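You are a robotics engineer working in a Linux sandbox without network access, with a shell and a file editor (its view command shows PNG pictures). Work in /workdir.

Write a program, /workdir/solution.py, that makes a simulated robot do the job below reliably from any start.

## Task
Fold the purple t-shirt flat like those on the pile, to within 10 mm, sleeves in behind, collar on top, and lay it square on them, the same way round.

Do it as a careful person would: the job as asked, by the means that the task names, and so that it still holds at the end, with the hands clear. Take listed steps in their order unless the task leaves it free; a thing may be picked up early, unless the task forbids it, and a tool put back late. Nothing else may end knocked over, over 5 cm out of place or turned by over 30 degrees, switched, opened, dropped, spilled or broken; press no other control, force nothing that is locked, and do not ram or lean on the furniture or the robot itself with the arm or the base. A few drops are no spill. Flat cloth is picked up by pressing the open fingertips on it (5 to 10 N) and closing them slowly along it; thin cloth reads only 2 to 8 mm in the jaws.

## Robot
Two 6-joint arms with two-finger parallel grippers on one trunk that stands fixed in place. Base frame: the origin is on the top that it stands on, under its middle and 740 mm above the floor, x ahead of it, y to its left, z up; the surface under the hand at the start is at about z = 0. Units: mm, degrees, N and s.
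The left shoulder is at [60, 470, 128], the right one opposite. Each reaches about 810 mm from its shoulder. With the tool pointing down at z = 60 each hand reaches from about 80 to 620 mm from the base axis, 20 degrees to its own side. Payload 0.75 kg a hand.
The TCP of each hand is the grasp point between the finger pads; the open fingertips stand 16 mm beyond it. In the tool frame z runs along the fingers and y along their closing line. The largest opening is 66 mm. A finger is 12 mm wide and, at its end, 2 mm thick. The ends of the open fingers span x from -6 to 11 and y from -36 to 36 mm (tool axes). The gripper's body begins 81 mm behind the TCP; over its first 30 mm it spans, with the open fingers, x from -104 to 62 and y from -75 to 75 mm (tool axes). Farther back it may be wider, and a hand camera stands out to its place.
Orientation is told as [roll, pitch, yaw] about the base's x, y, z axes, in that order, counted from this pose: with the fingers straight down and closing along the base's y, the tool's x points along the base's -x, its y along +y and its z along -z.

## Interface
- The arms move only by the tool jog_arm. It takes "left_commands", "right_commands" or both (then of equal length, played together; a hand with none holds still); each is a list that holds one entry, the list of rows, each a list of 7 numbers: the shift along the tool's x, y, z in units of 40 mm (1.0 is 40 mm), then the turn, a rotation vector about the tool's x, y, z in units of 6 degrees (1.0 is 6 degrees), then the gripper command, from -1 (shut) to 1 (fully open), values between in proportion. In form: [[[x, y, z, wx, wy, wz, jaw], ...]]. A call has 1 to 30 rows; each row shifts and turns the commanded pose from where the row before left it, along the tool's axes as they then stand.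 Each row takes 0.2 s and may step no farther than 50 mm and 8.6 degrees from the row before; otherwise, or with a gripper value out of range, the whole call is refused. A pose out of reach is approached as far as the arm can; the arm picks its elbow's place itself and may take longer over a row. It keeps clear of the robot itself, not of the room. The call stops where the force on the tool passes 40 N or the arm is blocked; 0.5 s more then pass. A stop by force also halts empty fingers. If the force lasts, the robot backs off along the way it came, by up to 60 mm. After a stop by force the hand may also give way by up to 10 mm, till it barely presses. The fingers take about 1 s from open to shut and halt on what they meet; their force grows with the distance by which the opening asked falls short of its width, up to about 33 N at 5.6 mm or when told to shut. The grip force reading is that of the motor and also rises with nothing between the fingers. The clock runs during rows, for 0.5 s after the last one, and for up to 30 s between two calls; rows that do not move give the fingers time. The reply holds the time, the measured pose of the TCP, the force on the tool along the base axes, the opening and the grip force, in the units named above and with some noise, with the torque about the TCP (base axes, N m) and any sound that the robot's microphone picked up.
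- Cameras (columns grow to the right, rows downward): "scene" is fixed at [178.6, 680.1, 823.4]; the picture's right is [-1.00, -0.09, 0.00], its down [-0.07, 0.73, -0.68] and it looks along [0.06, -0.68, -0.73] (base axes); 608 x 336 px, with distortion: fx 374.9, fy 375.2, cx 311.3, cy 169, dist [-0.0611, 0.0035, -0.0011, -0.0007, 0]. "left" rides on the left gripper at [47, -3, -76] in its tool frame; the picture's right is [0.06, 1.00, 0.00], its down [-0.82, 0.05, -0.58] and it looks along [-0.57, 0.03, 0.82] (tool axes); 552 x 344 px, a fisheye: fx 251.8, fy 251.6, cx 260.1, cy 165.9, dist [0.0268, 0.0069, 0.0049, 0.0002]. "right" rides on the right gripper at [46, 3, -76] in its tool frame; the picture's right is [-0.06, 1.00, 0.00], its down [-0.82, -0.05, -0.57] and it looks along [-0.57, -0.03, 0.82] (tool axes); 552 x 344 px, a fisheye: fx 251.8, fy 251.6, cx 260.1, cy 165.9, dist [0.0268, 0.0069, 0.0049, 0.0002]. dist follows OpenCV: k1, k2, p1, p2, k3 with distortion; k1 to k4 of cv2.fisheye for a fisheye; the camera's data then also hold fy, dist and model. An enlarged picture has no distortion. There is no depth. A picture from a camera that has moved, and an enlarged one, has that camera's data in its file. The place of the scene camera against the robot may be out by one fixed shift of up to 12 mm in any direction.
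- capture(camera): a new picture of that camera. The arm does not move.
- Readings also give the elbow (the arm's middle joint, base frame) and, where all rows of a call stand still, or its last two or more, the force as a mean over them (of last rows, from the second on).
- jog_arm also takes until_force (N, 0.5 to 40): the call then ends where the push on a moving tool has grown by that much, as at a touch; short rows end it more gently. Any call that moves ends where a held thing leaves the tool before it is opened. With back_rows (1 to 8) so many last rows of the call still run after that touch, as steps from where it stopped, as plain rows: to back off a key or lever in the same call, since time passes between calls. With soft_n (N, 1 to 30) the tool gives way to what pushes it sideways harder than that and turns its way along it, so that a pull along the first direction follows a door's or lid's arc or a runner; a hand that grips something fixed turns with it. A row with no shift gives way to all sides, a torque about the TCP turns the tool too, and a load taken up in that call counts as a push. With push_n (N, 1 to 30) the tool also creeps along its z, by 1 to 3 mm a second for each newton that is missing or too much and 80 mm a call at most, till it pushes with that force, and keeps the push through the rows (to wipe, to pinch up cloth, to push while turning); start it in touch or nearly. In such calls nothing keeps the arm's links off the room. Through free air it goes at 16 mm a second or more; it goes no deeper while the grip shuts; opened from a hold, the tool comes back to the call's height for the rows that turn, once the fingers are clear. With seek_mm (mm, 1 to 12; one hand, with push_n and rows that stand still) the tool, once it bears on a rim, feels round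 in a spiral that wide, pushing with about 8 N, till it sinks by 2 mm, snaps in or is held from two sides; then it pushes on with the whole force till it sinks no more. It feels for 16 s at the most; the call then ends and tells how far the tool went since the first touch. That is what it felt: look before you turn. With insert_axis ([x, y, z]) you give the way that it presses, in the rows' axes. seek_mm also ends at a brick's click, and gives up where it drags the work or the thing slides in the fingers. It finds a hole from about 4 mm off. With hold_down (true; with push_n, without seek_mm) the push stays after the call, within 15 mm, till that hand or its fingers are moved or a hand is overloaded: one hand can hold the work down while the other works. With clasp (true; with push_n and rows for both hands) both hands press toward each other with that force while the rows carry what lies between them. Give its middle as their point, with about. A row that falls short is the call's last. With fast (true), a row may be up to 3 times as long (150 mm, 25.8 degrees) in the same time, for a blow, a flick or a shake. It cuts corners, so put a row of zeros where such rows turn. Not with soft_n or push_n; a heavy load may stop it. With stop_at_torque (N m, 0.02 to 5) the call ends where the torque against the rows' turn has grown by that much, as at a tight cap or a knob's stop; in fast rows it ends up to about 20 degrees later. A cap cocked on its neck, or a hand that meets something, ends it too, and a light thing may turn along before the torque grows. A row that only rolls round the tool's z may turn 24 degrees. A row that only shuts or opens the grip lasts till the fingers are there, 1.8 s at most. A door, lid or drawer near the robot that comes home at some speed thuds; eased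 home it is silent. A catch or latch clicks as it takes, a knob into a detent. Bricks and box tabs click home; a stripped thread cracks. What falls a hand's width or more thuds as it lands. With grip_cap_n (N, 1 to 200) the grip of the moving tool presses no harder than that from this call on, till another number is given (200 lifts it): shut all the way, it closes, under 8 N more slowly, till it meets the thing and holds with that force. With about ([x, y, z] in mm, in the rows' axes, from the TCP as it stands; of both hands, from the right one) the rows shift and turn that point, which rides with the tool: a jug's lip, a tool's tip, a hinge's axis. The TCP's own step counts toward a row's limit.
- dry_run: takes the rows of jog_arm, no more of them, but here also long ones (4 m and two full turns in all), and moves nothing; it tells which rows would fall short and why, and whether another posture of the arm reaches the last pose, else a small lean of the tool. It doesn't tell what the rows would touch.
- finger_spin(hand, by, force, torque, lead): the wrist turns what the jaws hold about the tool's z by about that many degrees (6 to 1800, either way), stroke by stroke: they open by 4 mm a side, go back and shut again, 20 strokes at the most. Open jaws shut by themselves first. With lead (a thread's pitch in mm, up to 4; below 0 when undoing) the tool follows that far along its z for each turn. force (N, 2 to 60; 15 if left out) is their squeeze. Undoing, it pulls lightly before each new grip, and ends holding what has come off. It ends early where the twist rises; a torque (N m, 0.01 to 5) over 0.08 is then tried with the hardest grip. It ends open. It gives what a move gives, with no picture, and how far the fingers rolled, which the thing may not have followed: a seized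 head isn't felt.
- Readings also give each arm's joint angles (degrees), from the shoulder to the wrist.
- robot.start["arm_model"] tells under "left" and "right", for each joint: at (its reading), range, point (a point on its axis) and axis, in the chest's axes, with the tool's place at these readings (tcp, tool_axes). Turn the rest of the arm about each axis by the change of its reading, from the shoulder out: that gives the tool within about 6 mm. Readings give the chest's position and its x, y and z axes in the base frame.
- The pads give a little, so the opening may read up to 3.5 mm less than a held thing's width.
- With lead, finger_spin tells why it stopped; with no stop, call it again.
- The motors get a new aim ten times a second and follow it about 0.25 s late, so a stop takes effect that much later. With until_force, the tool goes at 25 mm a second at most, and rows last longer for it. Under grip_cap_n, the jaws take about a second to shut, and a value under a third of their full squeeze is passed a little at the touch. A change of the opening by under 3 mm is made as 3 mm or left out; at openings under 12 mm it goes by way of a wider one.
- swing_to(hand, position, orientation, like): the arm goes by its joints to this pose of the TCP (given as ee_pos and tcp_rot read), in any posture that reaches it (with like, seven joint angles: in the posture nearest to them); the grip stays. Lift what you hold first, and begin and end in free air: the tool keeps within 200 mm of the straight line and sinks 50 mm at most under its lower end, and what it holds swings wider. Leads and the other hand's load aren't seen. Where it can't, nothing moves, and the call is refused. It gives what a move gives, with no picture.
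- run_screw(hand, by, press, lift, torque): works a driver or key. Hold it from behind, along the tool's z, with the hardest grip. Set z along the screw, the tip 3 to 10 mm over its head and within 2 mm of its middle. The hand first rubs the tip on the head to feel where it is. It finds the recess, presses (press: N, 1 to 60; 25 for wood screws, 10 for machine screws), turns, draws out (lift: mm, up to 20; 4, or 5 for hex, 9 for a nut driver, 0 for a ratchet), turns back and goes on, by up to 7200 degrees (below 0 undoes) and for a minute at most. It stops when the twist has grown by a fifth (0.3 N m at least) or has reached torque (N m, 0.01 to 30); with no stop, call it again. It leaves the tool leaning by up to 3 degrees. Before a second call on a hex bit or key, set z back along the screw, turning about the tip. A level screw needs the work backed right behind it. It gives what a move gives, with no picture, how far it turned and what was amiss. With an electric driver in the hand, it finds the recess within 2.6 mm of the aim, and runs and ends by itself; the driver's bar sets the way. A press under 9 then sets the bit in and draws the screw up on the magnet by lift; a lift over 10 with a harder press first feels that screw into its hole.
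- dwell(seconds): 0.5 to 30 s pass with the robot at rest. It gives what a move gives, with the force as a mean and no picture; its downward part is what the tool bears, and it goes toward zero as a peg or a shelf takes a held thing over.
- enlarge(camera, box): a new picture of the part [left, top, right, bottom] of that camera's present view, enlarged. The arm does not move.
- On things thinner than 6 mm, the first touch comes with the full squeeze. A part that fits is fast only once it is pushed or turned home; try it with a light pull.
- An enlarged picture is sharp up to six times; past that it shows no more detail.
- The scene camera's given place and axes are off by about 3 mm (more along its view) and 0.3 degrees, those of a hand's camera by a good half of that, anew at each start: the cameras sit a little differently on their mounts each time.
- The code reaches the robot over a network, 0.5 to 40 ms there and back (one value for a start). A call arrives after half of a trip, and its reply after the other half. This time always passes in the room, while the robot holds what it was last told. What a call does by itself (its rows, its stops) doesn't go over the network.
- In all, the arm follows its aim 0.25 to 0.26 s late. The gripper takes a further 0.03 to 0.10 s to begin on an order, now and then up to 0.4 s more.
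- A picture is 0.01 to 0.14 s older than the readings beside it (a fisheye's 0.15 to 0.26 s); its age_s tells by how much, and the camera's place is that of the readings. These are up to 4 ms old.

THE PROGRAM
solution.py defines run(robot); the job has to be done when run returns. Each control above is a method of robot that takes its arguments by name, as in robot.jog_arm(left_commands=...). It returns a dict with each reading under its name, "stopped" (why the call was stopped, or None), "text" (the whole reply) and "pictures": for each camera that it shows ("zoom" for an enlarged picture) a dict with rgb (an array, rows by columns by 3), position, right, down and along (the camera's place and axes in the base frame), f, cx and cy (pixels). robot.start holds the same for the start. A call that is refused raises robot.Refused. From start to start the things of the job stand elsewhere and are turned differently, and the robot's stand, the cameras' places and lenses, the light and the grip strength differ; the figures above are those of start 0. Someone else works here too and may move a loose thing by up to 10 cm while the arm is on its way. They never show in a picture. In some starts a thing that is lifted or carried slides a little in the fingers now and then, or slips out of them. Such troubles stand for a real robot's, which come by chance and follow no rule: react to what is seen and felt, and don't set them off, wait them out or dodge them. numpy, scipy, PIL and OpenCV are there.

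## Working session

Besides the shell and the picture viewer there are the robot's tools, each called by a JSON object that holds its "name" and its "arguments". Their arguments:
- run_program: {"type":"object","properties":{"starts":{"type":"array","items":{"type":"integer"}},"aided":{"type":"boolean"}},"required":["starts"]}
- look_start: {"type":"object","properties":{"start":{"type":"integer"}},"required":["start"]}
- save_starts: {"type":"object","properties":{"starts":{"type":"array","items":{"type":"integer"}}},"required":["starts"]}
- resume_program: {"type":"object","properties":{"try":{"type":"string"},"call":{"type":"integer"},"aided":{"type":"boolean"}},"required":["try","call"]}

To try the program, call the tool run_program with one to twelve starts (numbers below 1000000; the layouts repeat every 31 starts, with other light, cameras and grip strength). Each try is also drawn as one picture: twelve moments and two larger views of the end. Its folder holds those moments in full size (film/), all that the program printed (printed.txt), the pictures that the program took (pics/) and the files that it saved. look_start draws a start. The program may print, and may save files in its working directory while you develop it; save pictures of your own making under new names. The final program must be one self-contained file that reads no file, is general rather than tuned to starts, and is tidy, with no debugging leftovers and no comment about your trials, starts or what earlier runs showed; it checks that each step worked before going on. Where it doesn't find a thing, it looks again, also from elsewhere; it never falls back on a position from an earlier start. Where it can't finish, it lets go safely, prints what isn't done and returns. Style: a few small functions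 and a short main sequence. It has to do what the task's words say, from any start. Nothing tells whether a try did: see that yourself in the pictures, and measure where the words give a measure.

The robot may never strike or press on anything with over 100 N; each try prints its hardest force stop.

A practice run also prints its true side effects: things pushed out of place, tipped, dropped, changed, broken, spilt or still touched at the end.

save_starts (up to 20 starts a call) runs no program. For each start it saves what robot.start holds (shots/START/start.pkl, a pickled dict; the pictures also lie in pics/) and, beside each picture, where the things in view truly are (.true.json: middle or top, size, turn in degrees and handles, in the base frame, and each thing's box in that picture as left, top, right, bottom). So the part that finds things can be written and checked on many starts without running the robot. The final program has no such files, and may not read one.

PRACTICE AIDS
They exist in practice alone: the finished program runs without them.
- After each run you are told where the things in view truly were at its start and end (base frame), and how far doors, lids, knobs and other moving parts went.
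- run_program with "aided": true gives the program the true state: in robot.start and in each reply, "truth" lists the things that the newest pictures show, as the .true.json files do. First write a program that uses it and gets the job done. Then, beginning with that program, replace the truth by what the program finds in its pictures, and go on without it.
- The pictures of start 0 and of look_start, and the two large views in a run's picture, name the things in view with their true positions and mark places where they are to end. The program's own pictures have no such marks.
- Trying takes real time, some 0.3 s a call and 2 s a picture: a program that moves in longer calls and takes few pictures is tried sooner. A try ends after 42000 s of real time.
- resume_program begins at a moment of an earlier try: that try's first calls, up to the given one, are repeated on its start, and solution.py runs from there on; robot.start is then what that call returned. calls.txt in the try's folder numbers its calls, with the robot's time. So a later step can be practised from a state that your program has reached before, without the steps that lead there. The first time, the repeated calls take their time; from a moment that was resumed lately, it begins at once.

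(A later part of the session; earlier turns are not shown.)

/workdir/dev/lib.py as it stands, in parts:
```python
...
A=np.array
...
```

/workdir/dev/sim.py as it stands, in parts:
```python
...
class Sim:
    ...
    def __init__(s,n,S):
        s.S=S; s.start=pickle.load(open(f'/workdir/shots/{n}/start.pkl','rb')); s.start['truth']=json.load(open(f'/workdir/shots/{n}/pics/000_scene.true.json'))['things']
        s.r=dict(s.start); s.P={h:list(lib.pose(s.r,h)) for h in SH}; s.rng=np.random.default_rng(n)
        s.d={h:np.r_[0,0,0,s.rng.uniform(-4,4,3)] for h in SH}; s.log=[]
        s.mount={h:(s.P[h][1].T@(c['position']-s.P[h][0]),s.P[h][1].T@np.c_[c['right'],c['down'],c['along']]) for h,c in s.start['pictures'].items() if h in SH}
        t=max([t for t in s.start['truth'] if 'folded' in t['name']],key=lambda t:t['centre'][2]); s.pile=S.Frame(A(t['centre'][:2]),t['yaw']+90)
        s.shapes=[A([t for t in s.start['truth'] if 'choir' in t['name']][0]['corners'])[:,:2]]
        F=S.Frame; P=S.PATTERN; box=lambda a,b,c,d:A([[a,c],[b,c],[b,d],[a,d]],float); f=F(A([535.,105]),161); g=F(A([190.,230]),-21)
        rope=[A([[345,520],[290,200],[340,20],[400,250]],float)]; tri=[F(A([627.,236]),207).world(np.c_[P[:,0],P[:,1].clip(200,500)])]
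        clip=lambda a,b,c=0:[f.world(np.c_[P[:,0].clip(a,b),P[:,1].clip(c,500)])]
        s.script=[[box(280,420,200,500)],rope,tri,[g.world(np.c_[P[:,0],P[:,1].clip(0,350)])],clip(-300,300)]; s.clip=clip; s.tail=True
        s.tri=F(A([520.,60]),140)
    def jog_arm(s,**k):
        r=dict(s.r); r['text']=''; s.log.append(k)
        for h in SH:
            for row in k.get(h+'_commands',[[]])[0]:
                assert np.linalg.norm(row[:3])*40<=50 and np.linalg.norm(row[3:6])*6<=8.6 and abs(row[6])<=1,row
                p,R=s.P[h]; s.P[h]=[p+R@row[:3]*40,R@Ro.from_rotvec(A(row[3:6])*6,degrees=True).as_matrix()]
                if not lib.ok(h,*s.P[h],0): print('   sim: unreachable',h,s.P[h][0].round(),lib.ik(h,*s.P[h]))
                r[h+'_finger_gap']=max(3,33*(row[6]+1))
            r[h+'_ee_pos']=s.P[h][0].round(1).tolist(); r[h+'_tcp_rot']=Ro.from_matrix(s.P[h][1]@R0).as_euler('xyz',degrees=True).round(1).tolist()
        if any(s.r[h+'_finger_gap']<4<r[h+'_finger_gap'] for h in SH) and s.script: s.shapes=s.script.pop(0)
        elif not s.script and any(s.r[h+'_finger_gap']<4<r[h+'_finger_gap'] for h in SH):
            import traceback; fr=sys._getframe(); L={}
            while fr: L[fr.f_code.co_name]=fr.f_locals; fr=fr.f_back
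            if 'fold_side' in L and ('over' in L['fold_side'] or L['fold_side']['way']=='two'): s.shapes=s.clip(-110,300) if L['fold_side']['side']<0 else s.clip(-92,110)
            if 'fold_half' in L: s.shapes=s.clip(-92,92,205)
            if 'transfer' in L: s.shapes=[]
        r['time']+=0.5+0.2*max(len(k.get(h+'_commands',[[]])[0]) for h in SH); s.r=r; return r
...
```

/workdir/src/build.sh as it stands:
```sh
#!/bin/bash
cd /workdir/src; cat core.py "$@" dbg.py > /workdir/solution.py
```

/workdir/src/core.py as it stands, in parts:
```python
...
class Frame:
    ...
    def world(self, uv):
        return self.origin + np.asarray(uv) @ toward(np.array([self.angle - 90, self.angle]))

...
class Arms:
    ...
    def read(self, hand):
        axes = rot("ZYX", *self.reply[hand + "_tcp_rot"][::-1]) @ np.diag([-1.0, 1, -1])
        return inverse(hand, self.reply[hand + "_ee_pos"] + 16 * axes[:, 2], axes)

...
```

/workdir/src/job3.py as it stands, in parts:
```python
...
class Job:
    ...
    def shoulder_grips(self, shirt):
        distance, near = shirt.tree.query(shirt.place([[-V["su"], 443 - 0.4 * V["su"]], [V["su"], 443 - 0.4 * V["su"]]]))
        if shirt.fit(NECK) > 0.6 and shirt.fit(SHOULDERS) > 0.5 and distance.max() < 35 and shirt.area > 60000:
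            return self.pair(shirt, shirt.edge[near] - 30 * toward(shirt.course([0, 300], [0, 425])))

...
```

View /tmp/a.png

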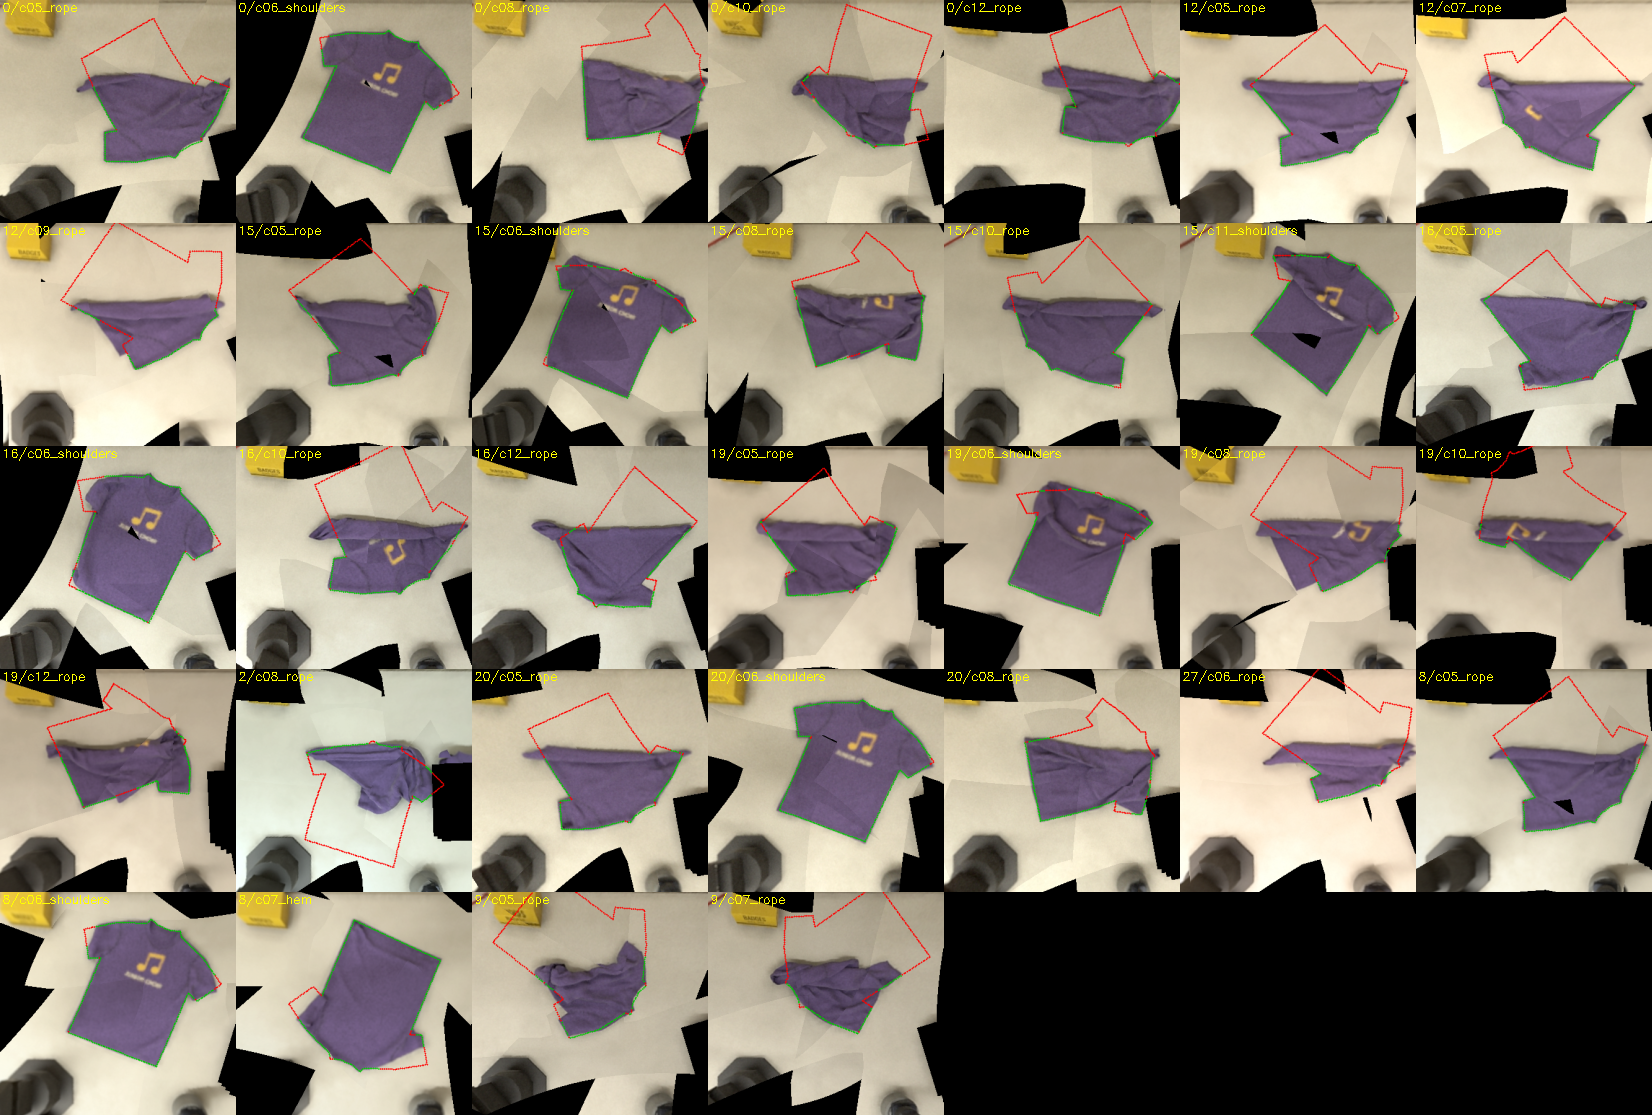

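```bash
cd /workdir/dev; sed -i 's/shirt.fit(NECK) > 0.6 and shirt.fit(SHOULDERS) > 0.5/shirt.fit(NECK) > 0.55 and shirt.fit(SHOULDERS) > 0.55/' ../src/job3.py; ../src/build.sh hands.py job3.py; python - <<'E'
s=open('sim.py').read()
s=s.replace("f=F(A([535.,105]),161)","f=F(A([505.,100]),161)")
s=s.replace("rope=[A([[345,520],[290,200],[340,20],[400,250]],float)]","rope=[A([[345,520],[290,200],[340,90],[400,250]],float)]")
s=s.replace("s.script=[[box(280,420,200,500)],rope,tri,[g.world(np.c_[P[:,0],P[:,1].clip(0,350)])],clip(-300,300)]","s.script=[rope,tri,clip(-300,300)]")
s=s.replace("if 'fold_side' in L and ('over' in L['fold_side'] or L['fold_side']['way']=='two'): s.shapes=s.clip(-110,300) if L['fold_side']['side']<0 else s.clip(-92,110)",
"""if 'fold_side' in L:
                s.k=getattr(s,'k',0)+1
                if s.k==2 or L['fold_side']['way']=='two': s.k=0; s.shapes=s.clip(-92,300) if L['fold_side']['side']<0 else s.clip(-92,92)""")
open('sim.py','w').write(s)
E
(for s in 0 2; do python sim.py $s; done) & (for s in 7 27; do python sim.py $s; done); wait; grep -v "^#\|snap\|^lag\|stretch" /tmp/m_start0/log.txt | cut -c1-330; for s in 2 7 27; do echo $s; grep -E "sim:|TROUBLE|Error|^touch|END" /tmp/m_start$s/log.txt | cut -c1-12 | tr '\n' ' '; done
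```

```text
{'left': array([ 0. ,  0. ,  0. ,  1.1, -1.8, -3.7]), 'right': array([ 0. ,  0. ,  0. , -3.9,  2.5,  3.3])}
{'left': array([0. , 0. , 0. , 1. , 3.2, 2.2]), 'right': array([ 0. ,  0. ,  0. , -2.2, -1.6,  3. ])}
{'left': array([ 0. ,  0. ,  0. , -1.9, -1.6,  2.5]), 'right': array([ 0. ,  0. ,  0. , -3.3,  0.8,  1.8])}
{'left': array([ 0. ,  0. ,  0. ,  1.6, -1.5, -3. ]), 'right': array([ 0. ,  0. ,  0. , -1.4,  3.4,  2.3])}
Fri Jan  1 22:22:05 2027
{'side': ('two', 'c0'), 'steps': 6, 'su': 145, 'end': 'glide', 'sstroke': 25, 'slean': 0, 'lean': 0, 'stroke': 20, 'hu': 64, 'short': 25, 'inset': 32, 'hinset': 32}
CAL [10, 10] 0.36 [ 161.  -187.9   61.5   98.7 -162.4   61.7  116.1 -237.8   61.9] {'left': array([-0. ,  0. ,  0. ,  1.1, -1.8, -3.7]), 'right': array([ 0.1,  0.1,  0. , -3.9,  2.5,  3.4])}
pile Frame(origin=array([ 179.1, -183.1]), angle=np.float64(13.038655307765396)) [193.7 230.9] [ 125.3 -196.    61.7] {'name': 'folded purple t-shirt', 'centre': [180.0, -184.0, 52.0], 'size': [189.0, 229.0, 21.0], 'yaw': -77.0, 'tilt': 0, 'foot_top_z': [42.0, 62.0], 'box': [303, 115, 380, 159]}
== chart 01_pile after call 52 {'top_z': 78.0, 'own_corners': [[108.0, 162.0, 2.0], [103.0, 220.0, 2.0], [94.0, 180.0, 23.0], [178.0, 168.0, 1.0]], 'lies_open': 0.21, 'neck': [162.0, 229.0, 3.0]}
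bench Frame(origin=array([505.,  95.]), angle=160) Frame(origin=array([445., 155.]), angle=180) 7.240305218791121
== chart 02_heap after call 54 {'top_z': 78.0, 'own_corners': [[108.0, 162.0, 2.0], [103.0, 220.0, 2.0], [94.0, 180.0, 23.0], [178.0, 168.0, 1.0]], 'lies_open': 0.21, 'neck': [162.0, 229.0, 3.0]}
shirt 1 [95.1 61.4] angle 120 shear 4 area 23624.0 neck 0.00 sh 0.00 0.00 hem 0.47 sides 0.00 0.83 all 0.20 False
touch 19 {'left': (array([139., 250.]), -91, array([345., 517.,  25.,   0.]), array([  9.,  -1., 130.,   0.,  51.,  10.]))}
== chart 03_loosen after call 68 {'top_z': 78.0, 'own_corners': [[108.0, 162.0, 2.0], [103.0, 220.0, 2.0], [94.0, 180.0, 23.0], [178.0, 168.0, 1.0]], 'lies_open': 0.21, 'neck': [162.0, 229.0, 3.0]}
shirt 3 [ -4.9 334.9] angle -18 shear -4 area 24244.0 neck 0.77 sh 1.00 0.42 hem 0.00 sides 0.00 0.00 all 0.22 False
touch 27 {'left': (array([339., 116.]), 183, array([345., 537.,  25.,   0.]), array([ 13.,  -0., 129.,   0.,  51., 100.]))}
== chart 04_rope after call 76 {'top_z': 78.0, 'own_corners': [[108.0, 162.0, 2.0], [103.0, 220.0, 2.0], [94.0, 180.0, 23.0], [178.0, 168.0, 1.0]], 'lies_open': 0.21, 'neck': [162.0, 229.0, 3.0]}
touch 30 {'right': (array([338., 118.]), 183, array([200., -85., 340.,   1.]), array([ 68.,  11.,  50.,   3., 111., -24.]))}
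== chart 05_corners after call 97 {'top_z': 78.0, 'own_corners': [[108.0, 162.0, 2.0], [103.0, 220.0, 2.0], [94.0, 180.0, 23.0], [178.0, 168.0, 1.0]], 'lies_open': 0.21, 'neck': [162.0, 229.0, 3.0]}
shirt 3 [626.8 235.4] angle -153 shear -0 area 82436.0 neck 1.00 sh 1.00 1.00 hem 0.00 sides 0.11 0.08 all 0.57 False
touch 50 {'left': (array([245., 206.]), -153, array([567., 223., 440., -35.]), array([-22.,  12.,  48., -11.,  63.,  75.])), 'right': (array([376., -53.]), -153, array([527., -64., 440., -35.]), array([ 39.,  17.,  48.,   7.,  47., -45.]))}
== chart 06_shoulders after call 115 {'top_z': 78.0, 'own_corners': [[108.0, 162.0, 2.0], [103.0, 220.0, 2.0], [94.0, 180.0, 23.0], [178.0, 168.0, 1.0]], 'lies_open': 0.21, 'neck': [162.0, 229.0, 3.0]}
shirt 2 [504.3 100.2] angle 161 shear -0 area 145644.0 neck 1.00 sh 1.00 1.00 hem 1.00 sides 1.00 1.00 all 1.00 False
SIDE -1 two
touch 44 {'left': (array([149.,   4.]), -95, array([221., 214.,  12.,   0.]), array([-58.,   3., 128.,  -0.,  49., -53.])), 'right': (array([444., -14.]), -109, array([470.,  61.,   9.,   0.]), array([ 56.,  54.,  46., -13.,  53.,  80.]))}
== chart 07_two after call 130 {'top_z': 78.0, 'own_corners': [[108.0, 162.0, 2.0], [103.0, 220.0, 2.0], [94.0, 180.0, 23.0], [178.0, 168.0, 1.0]], 'lies_open': 0.21, 'neck': [162.0, 229.0, 3.0]}
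shirt 3 [504.4 102.2] angle 161 shear -0 area 111464.0 neck 0.97 sh 0.17 1.00 hem 0.81 sides 0.00 1.00 all 0.62 False
profile [[97, 96, 98, 98, 96, 98, 94], [158, 157, 157, 157, 222, 220, 149]]
SIDE 1 c0
touch 41 {'left': (array([527., 229.]), 71, array([501., 153.,   9.,   0.]), array([-36.,  44.,  60.,   0.,  75., 163.]))}
== chart 08_c0 after call 142 {'top_z': 78.0, 'own_corners': [[108.0, 162.0, 2.0], [103.0, 220.0, 2.0], [94.0, 180.0, 23.0], [178.0, 168.0, 1.0]], 'lies_open': 0.21, 'neck': [162.0, 229.0, 3.0]}
shirt 2 [504.2 100.8] angle 161 shear -1 area 112040.0 neck 0.97 sh 0.17 1.00 hem 0.79 sides 0.00 1.00 all 0.61 False
profile [[94, 95, 95, 96, 96, 96, 94], [158, 158, 158, 158, 220, 220, 149]]
touch 1 {'left': (array([283., 396.]), 57, array([213., 187.,  12.,   0.]), array([-62.,   6., 124.,   0.,  50., -29.]))}
== chart 09_cuff after call 153 {'top_z': 78.0, 'own_corners': [[108.0, 162.0, 2.0], [103.0, 220.0, 2.0], [94.0, 180.0, 23.0], [178.0, 168.0, 1.0]], 'lies_open': 0.21, 'neck': [162.0, 229.0, 3.0]}
shirt 2 [505.3 103.6] angle 161 shear -0 area 78104.0 neck 0.83 sh 0.33 0.08 hem 0.58 sides 0.00 0.00 all 0.22 False
profile [[101, 102, 102, 102, 105, 105, 104], [93, 93, 94, 94, 96, 95, 95]]
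strip Frame(origin=array([301.7, 170.1]), angle=np.float64(161.09988872229886)) [186.6 429.6]
touch 131 {'left': (array([495., 171.]), 341, array([173., 282.,  20.,   0.]), array([ -48.,  -13.,  145.,  -15.,   48., -109.])), 'right': (array([454.,  50.]), 341, array([132., 161.,  20.,   0.]), array([82., 41., 71.,  7., 37.,  7.]))}
== chart 10_half after call 164 {'top_z': 78.0, 'own_corners': [[108.0, 162.0, 2.0], [103.0, 220.0, 2.0], [94.0, 180.0, 23.0], [178.0, 168.0, 1.0]], 'lies_open': 0.21, 'neck': [162.0, 229.0, 3.0]}
shirt 1 [509.5 109.2] angle 161 shear -1 area 39232.0 neck 0.80 sh 0.50 0.00 hem 0.00 sides 0.00 0.00 all 0.11 False
package Frame(origin=array([204.4, 204.9]), angle=np.float64(160.59988872229886)) [184.9 225. ]
touch 115 {'left': (array([301., 239.]), 341, array([  83., -140.,   77.,   32.]), array([ -78.,   36.,   72.,  -39.,   50., -161.])), 'right': (array([259., 118.]), 341, array([ 112., -264.,   77.,   32.]), array([ 49., -39., 157.,  37.,  48., -76.]))}
== chart 11_end after call 178 {'top_z': 78.0, 'own_corners': [[108.0, 162.0, 2.0], [103.0, 220.0, 2.0], [94.0, 180.0, 23.0], [178.0, 168.0, 1.0]], 'lies_open': 0.21, 'neck': [162.0, 229.0, 3.0]}
== chart 12_pat after call 188 {'top_z': 78.0, 'own_corners': [[108.0, 162.0, 2.0], [103.0, 220.0, 2.0], [94.0, 180.0, 23.0], [178.0, 168.0, 1.0]], 'lies_open': 0.21, 'neck': [162.0, 229.0, 3.0]}
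END Fri Jan  1 22:22:21 2027
2
touch 16 {'l touch 25 {'l touch 41 {'r touch 21 {'l touch 38 {'r touch 44 {'l touch 1 {'le touch 40 {'l touch 194 {' touch 93 {'l END Fri Jan  7
touch 20 {'l touch 29 {'l touch 27 {'r touch 50 {'l touch 44 {'l touch 40 {'l touch 1 {'le touch 93 {'l touch 86 {'l END Fri Jan  27
touch 20 {'l touch 28 {'l touch 29 {'r touch 56 {'l touch 9 {'le touch 26 {'l touch 32 {'l touch 5 {'le touch 100 {' touch 90 {'l END Fri Jan  
```

{"name": "run_program", "arguments": {"starts": [0,1,2,20,7,8,9,12,15,16,19,27], "aided": true}}

```text
start 0: the program ran to its end; ended at 339 s after 190 calls; force stops 1, the hardest at 48 N; side effects: choir pile was pushed out of place; picture: runs/010_start0/film.png
truly, at the start (base frame, mm): purple choir t-shirt middle [145.0, 159.0, 30.0], its own corners (two of the hem, then the upper outer ends) [[108.0, 162.0, 2.0], [103.0, 220.0, 2.0], [94.0, 180.0, 23.0], [178.0, 168.0, 1.0]], the middle of its top edge [162.0, 229.0, 3.0], 21% lying open; music book middle [557.0, -403.0, 24.0], turned -1.0 degrees; music book middle [558.0, -403.0, 8.0], turned -1.0 degrees; stock box middle [630.0, 500.0, 28.0], turned -95.0 degrees; folded purple t-shirt middle [180.0, -184.0, 52.0], turned -77.0 degrees; folded purple t-shirt middle [180.0, -181.0, 31.0], turned -76.0 degrees; folded purple t-shirt middle [187.0, -183.0, 10.0], turned -78.0 degrees; pencil middle [645.0, 680.0, 3.0], turned -60.0 degrees
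truly, at the end (base frame, mm): purple choir t-shirt middle [172.0, -152.0, 65.0], its own corners (two of the hem, then the upper outer ends) [[220.0, -71.0, 21.0], [220.0, -231.0, 65.0], [279.0, -286.0, 44.0], [228.0, -45.0, 1.0]], the middle of its top edge [280.0, -127.0, 61.0], 38% lying open; music book middle [557.0, -403.0, 24.0], turned -1.0 degrees; music book middle [558.0, -403.0, 8.0], turned -1.0 degrees; folded purple t-shirt middle [175.0, -212.0, 31.0], turned -76.0 degrees; folded purple t-shirt middle [180.0, -217.0, 10.0], turned -81.0 degrees; stock box middle [630.0, 500.0, 28.0], turned -95.0 degrees

start 1: the program ran to its end; ended at 327 s after 187 calls; force stops 0; side effects: none; picture: runs/010_start1/film.png
truly, at the start (base frame, mm): purple choir t-shirt middle [141.0, 184.0, 30.0], its own corners (two of the hem, then the upper outer ends) [[106.0, 194.0, 2.0], [114.0, 253.0, 2.0], [96.0, 215.0, 23.0], [175.0, 185.0, 1.0]], the middle of its top edge [173.0, 249.0, 3.0], 21% lying open; music book middle [557.0, -403.0, 24.0], turned -1.0 degrees; music book middle [558.0, -403.0, 8.0], turned -1.0 degrees; folded purple t-shirt middle [259.0, -279.0, 52.0], turned -94.0 degrees; folded purple t-shirt middle [258.0, -281.0, 31.0], turned -92.0 degrees; folded purple t-shirt middle [263.0, -289.0, 10.0], turned -95.0 degrees
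truly, at the end (base frame, mm): purple choir t-shirt middle [264.0, -284.0, 72.0], its own corners (two of the hem, then the upper outer ends) [[324.0, -199.0, 66.0], [307.0, -380.0, 22.0], [333.0, -302.0, 80.0], [367.0, -205.0, 63.0]], the middle of its top edge [374.0, -315.0, 66.0], 34% lying open; folded purple t-shirt middle [259.0, -279.0, 52.0], turned -94.0 degrees; folded purple t-shirt middle [258.0, -281.0, 31.0], turned -92.0 degrees; folded purple t-shirt middle [263.0, -289.0, 10.0], turned -95.0 degrees; music book middle [557.0, -403.0, 24.0], turned -1.0 degrees; music book middle [558.0, -403.0, 8.0], turned -1.0 degrees; stock box middle [630.0, 500.0, 28.0], turned -95.0 degrees

start 2: the program ran to its end; ended at 331 s after 183 calls; force stops 0; side effects: choir tee is still touched; picture: runs/010_start2/film.png
truly, at the start (base frame, mm): purple choir t-shirt middle [169.0, 123.0, 30.0], its own corners (two of the hem, then the upper outer ends) [[140.0, 146.0, 2.0], [169.0, 197.0, 2.0], [138.0, 169.0, 23.0], [201.0, 112.0, 1.0]], the middle of its top edge [222.0, 172.0, 3.0], 21% lying open; music book middle [557.0, -403.0, 24.0], turned -1.0 degrees; music book middle [558.0, -403.0, 8.0], turned -1.0 degrees; folded purple t-shirt middle [284.0, -121.0, 52.0], turned -89.0 degrees; folded purple t-shirt middle [285.0, -119.0, 31.0], turned -88.0 degrees; folded purple t-shirt middle [289.0, -127.0, 10.0], turned -91.0 degrees
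truly, at the end (base frame, mm): purple choir t-shirt middle [322.0, 196.0, 8.0], its own corners (two of the hem, then the upper outer ends) [[508.0, 125.0, 10.0], [505.0, 97.0, 25.0], [201.0, 178.0, 33.0], [250.0, 203.0, 14.0]], the middle of its top edge [134.0, 253.0, 3.0], 53% lying open; folded purple t-shirt middle [284.0, -121.0, 52.0], turned -89.0 degrees; folded purple t-shirt middle [289.0, -127.0, 10.0], turned -91.0 degrees; folded purple t-shirt middle [285.0, -119.0, 31.0], turned -88.0 degrees; stock box middle [630.0, 500.0, 28.0], turned -95.0 degrees

start 20: the program ran to its end; ended at 401 s after 234 calls; force stops 0; side effects: none; picture: runs/010_start20/film.png
truly, at the start (base frame, mm): purple choir t-shirt middle [210.0, 163.0, 30.0], its own corners (two of the hem, then the upper outer ends) [[174.0, 170.0, 2.0], [176.0, 229.0, 2.0], [162.0, 190.0, 23.0], [244.0, 168.0, 1.0]], the middle of its top edge [235.0, 231.0, 3.0], 21% lying open; music book middle [557.0, -353.0, 24.0], turned -1.0 degrees; music book middle [558.0, -353.0, 8.0], turned -1.0 degrees; folded purple t-shirt middle [186.0, -159.0, 52.0], turned -82.0 degrees; folded purple t-shirt middle [186.0, -154.0, 31.0], turned -81.0 degrees; folded purple t-shirt middle [193.0, -159.0, 10.0], turned -83.0 degrees
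truly, at the end (base frame, mm): purple choir t-shirt middle [178.0, -154.0, 75.0], its own corners (two of the hem, then the upper outer ends) [[228.0, -58.0, 57.0], [234.0, -210.0, 77.0], [200.0, -213.0, 81.0], [199.0, -101.0, 70.0]], the middle of its top edge [307.0, -138.0, 49.0], 31% lying open; music book middle [557.0, -353.0, 24.0], turned -1.0 degrees; music book middle [558.0, -353.0, 8.0], turned -1.0 degrees; stock box middle [630.0, 550.0, 28.0], turned -95.0 degrees; folded purple t-shirt middle [186.0, -159.0, 52.0], turned -82.0 degrees

start 7: the program ran to its end; ended at 309 s after 171 calls; force stops 0; side effects: choir tee is still touched; picture: runs/010_start7/film.png
truly, at the start (base frame, mm): purple choir t-shirt middle [161.0, 160.0, 30.0], its own corners (two of the hem, then the upper outer ends) [[125.0, 160.0, 2.0], [115.0, 218.0, 2.0], [109.0, 177.0, 23.0], [194.0, 172.0, 1.0]], the middle of its top edge [173.0, 232.0, 3.0], 21% lying open; music book middle [557.0, -403.0, 24.0], turned -1.0 degrees; music book middle [558.0, -403.0, 8.0], turned -1.0 degrees; folded purple t-shirt middle [138.0, -198.0, 52.0], turned -105.0 degrees; folded purple t-shirt middle [136.0, -203.0, 31.0], turned -103.0 degrees; folded purple t-shirt middle [140.0, -208.0, 10.0], turned -106.0 degrees; stock box middle [630.0, 500.0, 28.0], turned -95.0 degrees
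truly, at the end (base frame, mm): purple choir t-shirt middle [294.0, 190.0, 10.0], its own corners (two of the hem, then the upper outer ends) [[477.0, 177.0, 33.0], [486.0, 78.0, 13.0], [215.0, 202.0, 15.0], [227.0, 225.0, 18.0]], the middle of its top edge [141.0, 242.0, 2.0], 49% lying open; stock box middle [630.0, 500.0, 28.0], turned -95.0 degrees; folded purple t-shirt middle [138.0, -198.0, 52.0], turned -105.0 degrees; folded purple t-shirt middle [136.0, -203.0, 31.0], turned -103.0 degrees; folded purple t-shirt middle [140.0, -208.0, 10.0], turned -106.0 degrees

start 8: the program ran to its end; ended at 426 s after 235 calls; force stops 0; side effects: none; picture: runs/010_start8/film.png
truly, at the start (base frame, mm): purple choir t-shirt middle [203.0, 141.0, 30.0], its own corners (two of the hem, then the upper outer ends) [[167.0, 148.0, 2.0], [169.0, 207.0, 2.0], [155.0, 168.0, 23.0], [237.0, 146.0, 1.0]], the middle of its top edge [229.0, 209.0, 3.0], 21% lying open; music book middle [557.0, -403.0, 24.0], turned -1.0 degrees; music book middle [558.0, -403.0, 8.0], turned -1.0 degrees; folded purple t-shirt middle [174.0, -224.0, 52.0], turned -108.0 degrees; folded purple t-shirt middle [171.0, -225.0, 31.0], turned -107.0 degrees; folded purple t-shirt middle [175.0, -231.0, 10.0], turned -110.0 degrees
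truly, at the end (base frame, mm): purple choir t-shirt middle [140.0, -219.0, 73.0], its own corners (two of the hem, then the upper outer ends) [[204.0, -285.0, 64.0], [250.0, -145.0, 17.0], [187.0, -249.0, 79.0], [130.0, -182.0, 75.0]], the middle of its top edge [226.0, -312.0, 74.0], 30% lying open; music book middle [557.0, -403.0, 24.0], turned -1.0 degrees; folded purple t-shirt middle [174.0, -224.0, 52.0], turned -109.0 degrees; music book middle [558.0, -403.0, 8.0], turned -1.0 degrees; folded purple t-shirt middle [171.0, -225.0, 31.0], turned -107.0 degrees; folded purple t-shirt middle [175.0, -231.0, 10.0], turned -110.0 degrees; stock box middle [630.0, 500.0, 28.0], turned -95.0 degrees

start 9: the program ran to its end; ended at 332 s after 186 calls; force stops 0; side effects: none; picture: runs/010_start9/film.png
truly, at the start (base frame, mm): purple choir t-shirt middle [184.0, 132.0, 30.0], its own corners (two of the hem, then the upper outer ends) [[151.0, 149.0, 2.0], [169.0, 205.0, 2.0], [145.0, 171.0, 23.0], [218.0, 127.0, 1.0]], the middle of its top edge [226.0, 190.0, 3.0], 21% lying open; music book middle [557.0, -453.0, 24.0], turned -1.0 degrees; music book middle [558.0, -453.0, 8.0], turned -1.0 degrees; folded purple t-shirt middle [185.0, -191.0, 52.0], turned -74.0 degrees; folded purple t-shirt middle [184.0, -191.0, 31.0], turned -73.0 degrees; folded purple t-shirt middle [192.0, -192.0, 10.0], turned -75.0 degrees
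truly, at the end (base frame, mm): purple choir t-shirt middle [175.0, -197.0, 71.0], its own corners (two of the hem, then the upper outer ends) [[191.0, -90.0, 24.0], [256.0, -273.0, 37.0], [252.0, -164.0, 70.0], [208.0, -174.0, 73.0]], the middle of its top edge [290.0, -136.0, 64.0], 35% lying open; music book middle [557.0, -453.0, 24.0], turned -1.0 degrees; music book middle [558.0, -453.0, 8.0], turned -1.0 degrees; folded purple t-shirt middle [184.0, -191.0, 52.0], turned -74.0 degrees; folded purple t-shirt middle [184.0, -191.0, 31.0], turned -73.0 degrees; folded purple t-shirt middle [192.0, -192.0, 10.0], turned -75.0 degrees; stock box middle [630.0, 450.0, 28.0], turned -95.0 degrees

start 12: the program ran to its end; ended at 389 s after 210 calls; force stops 0; side effects: none; picture: runs/010_start12/film.png
truly, at the start (base frame, mm): purple choir t-shirt middle [107.0, 166.0, 30.0], its own corners (two of the hem, then the upper outer ends) [[80.0, 190.0, 2.0], [111.0, 240.0, 2.0], [79.0, 213.0, 23.0], [139.0, 153.0, 1.0]], the middle of its top edge [163.0, 211.0, 3.0], 21% lying open; music book middle [557.0, -403.0, 24.0], turned -1.0 degrees; music book middle [558.0, -403.0, 8.0], turned -1.0 degrees; folded purple t-shirt middle [257.0, -259.0, 52.0], turned -67.0 degrees; folded purple t-shirt middle [256.0, -263.0, 31.0], turned -66.0 degrees; folded purple t-shirt middle [264.0, -264.0, 10.0], turned -69.0 degrees; stock box middle [630.0, 500.0, 28.0], turned -95.0 degrees
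truly, at the end (base frame, mm): purple choir t-shirt middle [218.0, -283.0, 74.0], its own corners (two of the hem, then the upper outer ends) [[314.0, -129.0, 49.0], [329.0, -305.0, 73.0], [245.0, -318.0, 72.0], [206.0, -250.0, 67.0]], the middle of its top edge [317.0, -257.0, 87.0], 31% lying open; folded purple t-shirt middle [257.0, -259.0, 52.0], turned -67.0 degrees; folded purple t-shirt middle [256.0, -263.0, 31.0], turned -66.0 degrees; folded purple t-shirt middle [264.0, -264.0, 10.0], turned -69.0 degrees; music book middle [557.0, -403.0, 24.0], turned -1.0 degrees; music book middle [558.0, -403.0, 8.0], turned -1.0 degrees; stock box middle [630.0, 500.0, 28.0], turned -95.0 degrees

start 15: the program ran to its end; ended at 345 s after 178 calls; force stops 0; side effects: none; picture: runs/010_start15/film.png
truly, at the start (base frame, mm): purple choir t-shirt middle [181.0, 104.0, 30.0], its own corners (two of the hem, then the upper outer ends) [[144.0, 111.0, 2.0], [146.0, 170.0, 2.0], [132.0, 130.0, 23.0], [214.0, 109.0, 1.0]], the middle of its top edge [205.0, 172.0, 3.0], 21% lying open; folded purple t-shirt middle [185.0, -245.0, 52.0], turned -95.0 degrees; folded purple t-shirt middle [183.0, -248.0, 31.0], turned -94.0 degrees; folded purple t-shirt middle [189.0, -257.0, 10.0], turned -97.0 degrees; stock box middle [630.0, 400.0, 28.0], turned -95.0 degrees; pencil middle [645.0, 580.0, 3.0], turned -60.0 degrees
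truly, at the end (base frame, mm): purple choir t-shirt middle [339.0, 274.0, 13.0], its own corners (two of the hem, then the upper outer ends) [[394.0, 195.0, 20.0], [345.0, 61.0, 6.0], [299.0, 97.0, 1.0], [322.0, 483.0, 10.0]], the middle of its top edge [267.0, 312.0, 2.0], 42% lying open; folded purple t-shirt middle [185.0, -245.0, 52.0], turned -95.0 degrees; music book middle [557.0, -503.0, 24.0], turned -1.0 degrees; music book middle [558.0, -503.0, 8.0], turned -1.0 degrees; folded purple t-shirt middle [183.0, -248.0, 31.0], turned -94.0 degrees; folded purple t-shirt middle [189.0, -257.0, 10.0], turned -97.0 degrees

start 16: the program ran to its end; ended at 307 s after 157 calls; force stops 0; side effects: none; picture: runs/010_start16/film.png
truly, at the start (base frame, mm): purple choir t-shirt middle [195.0, 156.0, 30.0], its own corners (two of the hem, then the upper outer ends) [[159.0, 153.0, 2.0], [146.0, 211.0, 2.0], [142.0, 169.0, 23.0], [227.0, 168.0, 1.0]], the middle of its top edge [203.0, 227.0, 3.0], 21% lying open; music book middle [557.0, -403.0, 24.0], turned -1.0 degrees; music book middle [558.0, -403.0, 8.0], turned -1.0 degrees; folded purple t-shirt middle [189.0, -184.0, 52.0], turned -71.0 degrees; folded purple t-shirt middle [188.0, -186.0, 31.0], turned -70.0 degrees; folded purple t-shirt middle [196.0, -187.0, 10.0], turned -73.0 degrees
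truly, at the end (base frame, mm): purple choir t-shirt middle [357.0, 384.0, 13.0], its own corners (two of the hem, then the upper outer ends) [[260.0, 291.0, 2.0], [491.0, 176.0, 2.0], [272.0, 242.0, 7.0], [276.0, 532.0, 30.0]], the middle of its top edge [258.0, 484.0, 2.0], 44% lying open; music book middle [557.0, -403.0, 24.0], turned -1.0 degrees; music book middle [558.0, -403.0, 8.0], turned -1.0 degrees; folded purple t-shirt middle [189.0, -184.0, 52.0], turned -71.0 degrees; folded purple t-shirt middle [188.0, -186.0, 31.0], turned -70.0 degrees; folded purple t-shirt middle [196.0, -187.0, 10.0], turned -73.0 degrees

start 19: the program ran to its end; ended at 324 s after 187 calls; force stops 0; side effects: choir tee is still touched; picture: runs/010_start19/film.png
truly, at the start (base frame, mm): purple choir t-shirt middle [139.0, 151.0, 30.0], its own corners (two of the hem, then the upper outer ends) [[103.0, 159.0, 2.0], [106.0, 218.0, 2.0], [92.0, 179.0, 23.0], [173.0, 154.0, 1.0]], the middle of its top edge [166.0, 218.0, 3.0], 21% lying open; music book middle [557.0, -403.0, 24.0], turned -1.0 degrees; music book middle [558.0, -403.0, 8.0], turned -1.0 degrees; folded purple t-shirt middle [271.0, -158.0, 52.0], turned -88.0 degrees; folded purple t-shirt middle [272.0, -156.0, 31.0], turned -87.0 degrees; folded purple t-shirt middle [278.0, -164.0, 10.0], turned -90.0 degrees
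truly, at the end (base frame, mm): purple choir t-shirt middle [325.0, 182.0, 8.0], its own corners (two of the hem, then the upper outer ends) [[525.0, 146.0, 25.0], [516.0, 121.0, 24.0], [246.0, 244.0, 15.0], [224.0, 174.0, 30.0]], the middle of its top edge [137.0, 236.0, 2.0], 49% lying open; folded purple t-shirt middle [271.0, -158.0, 52.0], turned -88.0 degrees; folded purple t-shirt middle [272.0, -156.0, 31.0], turned -87.0 degrees; folded purple t-shirt middle [277.0, -164.0, 10.0], turned -90.0 degrees; stock box middle [630.0, 500.0, 28.0], turned -95.0 degrees

start 27: the program ran to its end; ended at 349 s after 193 calls; force stops 0; side effects: choir tee is still touched; picture: runs/010_start27/film.png
truly, at the start (base frame, mm): purple choir t-shirt middle [181.0, 65.0, 30.0], its own corners (two of the hem, then the upper outer ends) [[151.0, 86.0, 2.0], [177.0, 139.0, 2.0], [148.0, 109.0, 23.0], [214.0, 56.0, 1.0]], the middle of its top edge [232.0, 117.0, 3.0], 21% lying open; music book middle [557.0, -503.0, 24.0], turned -1.0 degrees; music book middle [558.0, -503.0, 8.0], turned -1.0 degrees; folded purple t-shirt middle [205.0, -221.0, 52.0], turned -72.0 degrees; folded purple t-shirt middle [204.0, -221.0, 31.0], turned -71.0 degrees; folded purple t-shirt middle [212.0, -223.0, 10.0], turned -74.0 degrees; stock box middle [630.0, 400.0, 28.0], turned -95.0 degrees
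truly, at the end (base frame, mm): purple choir t-shirt middle [313.0, 170.0, 9.0], its own corners (two of the hem, then the upper outer ends) [[486.0, 172.0, 28.0], [495.0, 88.0, 23.0], [257.0, 219.0, 9.0], [221.0, 231.0, 20.0]], the middle of its top edge [128.0, 224.0, 2.0], 49% lying open; stock box middle [630.0, 400.0, 28.0], turned -95.0 degrees; folded purple t-shirt middle [205.0, -221.0, 52.0], turned -72.0 degrees; folded purple t-shirt middle [212.0, -223.0, 10.0], turned -74.0 degrees; folded purple t-shirt middle [204.0, -221.0, 31.0], turned -71.0 degrees; pencil middle [645.0, 580.0, 3.0], turned -60.0 degrees
```

```bash
cd /workdir/runs; for s in 0 1 2 20 7 8 9 12 15 16 19 27; do echo "--- $s $(head -2 010_start$s/log.txt | tail -1 | tr -d "'{}" | sed 's/: /=/g; s/, / /g')"; grep -E "^==|TROUBLE|thick|Trouble|Error" 010_start$s/log.txt | sed -E 's/== chart [0-9]+_([a-z0-9]+) .*/\1/' | cut -c1-70 | tr '\n' ' '; echo; done; tail -1 010_start8/log.txt; cd ../dev; ROW=1 NOL=1 python charts.py 010 0.22 10 20,700,-120,680 0:'0[3-9]|1[012]' 1:'0[3-9]|1[012]' 2:'0[3-9]|1[012]' 20:'0[3-9]|1[012]' 7:'0[3-9]|1[012]' 8:'0[3-9]|1[012]' 9:'0[3-9]|1[012]' 12:'0[3-9]|1[012]' 15:'0[3-9]|1[012]' 16:'0[3-9]|1[012]' 19:'0[3-9]|1[012]' 27:'0[3-9]|1[012]'
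```

```text
--- 0 side=(two c0) steps=6 su=145 end=glide sstroke=25 slean=0 lean=0 stroke=20 hu=64 short=25 inset=32 hinset=32
pile heap loosen rope corners shoulders The cloth is thick here: stopped in row 4 (left hand): the force on th TROUBLE the cloth is not in the jaws failed c0 cuff half end pat 
--- 1 side=(two c30) steps=6 su=122 end=glide sstroke=25 slean=0 lean=0 stroke=20 hu=64 short=15 inset=32 hinset=32
pile heap loosen rope corners shoulders two c30 cuff half end pat 
--- 2 side=(two s30) steps=6 su=145 end=drop sstroke=25 slean=0 lean=0 stroke=20 hu=64 short=25 inset=44 hinset=32
pile heap loosen TROUBLE stopped in row 6 (left hand): the arm was blocked (arm near th failed rope corners TROUBLE stopped in row 6 (left hand): the arm was blocked (arm near th failed two s30 corner     raise Trouble("the cloth is not in the jaws") <run_path>.Trouble: the cloth is not in the jaws 
--- 20 side=(c15 s0) steps=6 su=122 end=drop sstroke=25 slean=0 lean=0 stroke=5 hu=72 short=15 inset=44 hinset=32
pile heap loosen rope corners TROUBLE stopped in row 6 (left hand): the arm was blocked (arm near th failed shoulders hem c15 cuff s0 TROUBLE the cloth is not in the jaws failed half end pat 
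--- 7 side=(two c15) steps=6 su=145 end=glide sstroke=25 slean=25 lean=0 stroke=5 hu=72 short=25 inset=32 hinset=32
pile heap loosen TROUBLE a pose was out of reach failed rope corners TROUBLE a pose was out of reach failed two c15 cuff     raise Trouble("the cloth is not in the jaws") <run_path>.Trouble: the cloth is not in the jaws 
--- 8 side=(s30 c30) steps=6 su=122 end=glide sstroke=25 slean=25 lean=0 stroke=5 hu=72 short=15 inset=32 hinset=32
pile heap loosen TROUBLE the cloth is out of reach failed TROUBLE the cloth is out of reach failed rope corners rope corners TROUBLE a pose was out of reach failed s30 corner c30 cuff half end pat 
--- 9 side=(two c0) steps=6 su=145 end=drop sstroke=10 slean=25 lean=28 stroke=20 hu=64 short=25 inset=44 hinset=42
pile heap loosen rope corners TROUBLE a pose was out of reach failed two c0 cuff half end pat 
--- 12 side=(two c30) steps=6 su=122 end=drop sstroke=10 slean=25 lean=28 stroke=20 hu=64 short=15 inset=44 hinset=42
pile heap loosen rope corners TROUBLE a pose was out of reach failed TROUBLE a pose was out of reach failed two c30 cuff half end pat 
--- 15 side=(two s30) steps=6 su=145 end=glide sstroke=10 slean=0 lean=28 stroke=20 hu=64 short=25 inset=32 hinset=42
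pile heap loosen rope corners loosen rope corners rope corners loosen     raise Trouble("the shirt did not come flat") <run_path>.Trouble: the shirt did not come flat 
--- 16 side=(c15 s0) steps=6 su=122 end=glide sstroke=10 slean=0 lean=28 stroke=5 hu=72 short=15 inset=32 hinset=42
pile heap loosen TROUBLE the cloth is out of reach failed rope corners rope corners loosen rope TROUBLE the cloth is out of reach failed     raise Trouble("the shirt did not come flat") <run_path>.Trouble: the shirt did not come flat 
--- 19 side=(two c15) steps=6 su=145 end=drop sstroke=10 slean=0 lean=28 stroke=5 hu=72 short=25 inset=44 hinset=42
pile heap loosen rope corners rope corners shoulders two c15 cuff     raise Trouble("the cloth is not in the jaws") <run_path>.Trouble: the cloth is not in the jaws 
--- 27 side=(s30 c30) steps=6 su=122 end=drop sstroke=10 slean=0 lean=28 stroke=5 hu=72 short=15 inset=44 hinset=42
pile heap loosen rope corners shoulders TROUBLE the cloth is not in the jaws failed shoulders s30 corner c30 cuff     raise Trouble("the cloth is not in the jaws") <run_path>.Trouble: the cloth is not in the jaws 
END Fri Jan  1 23:14:08 2027
```

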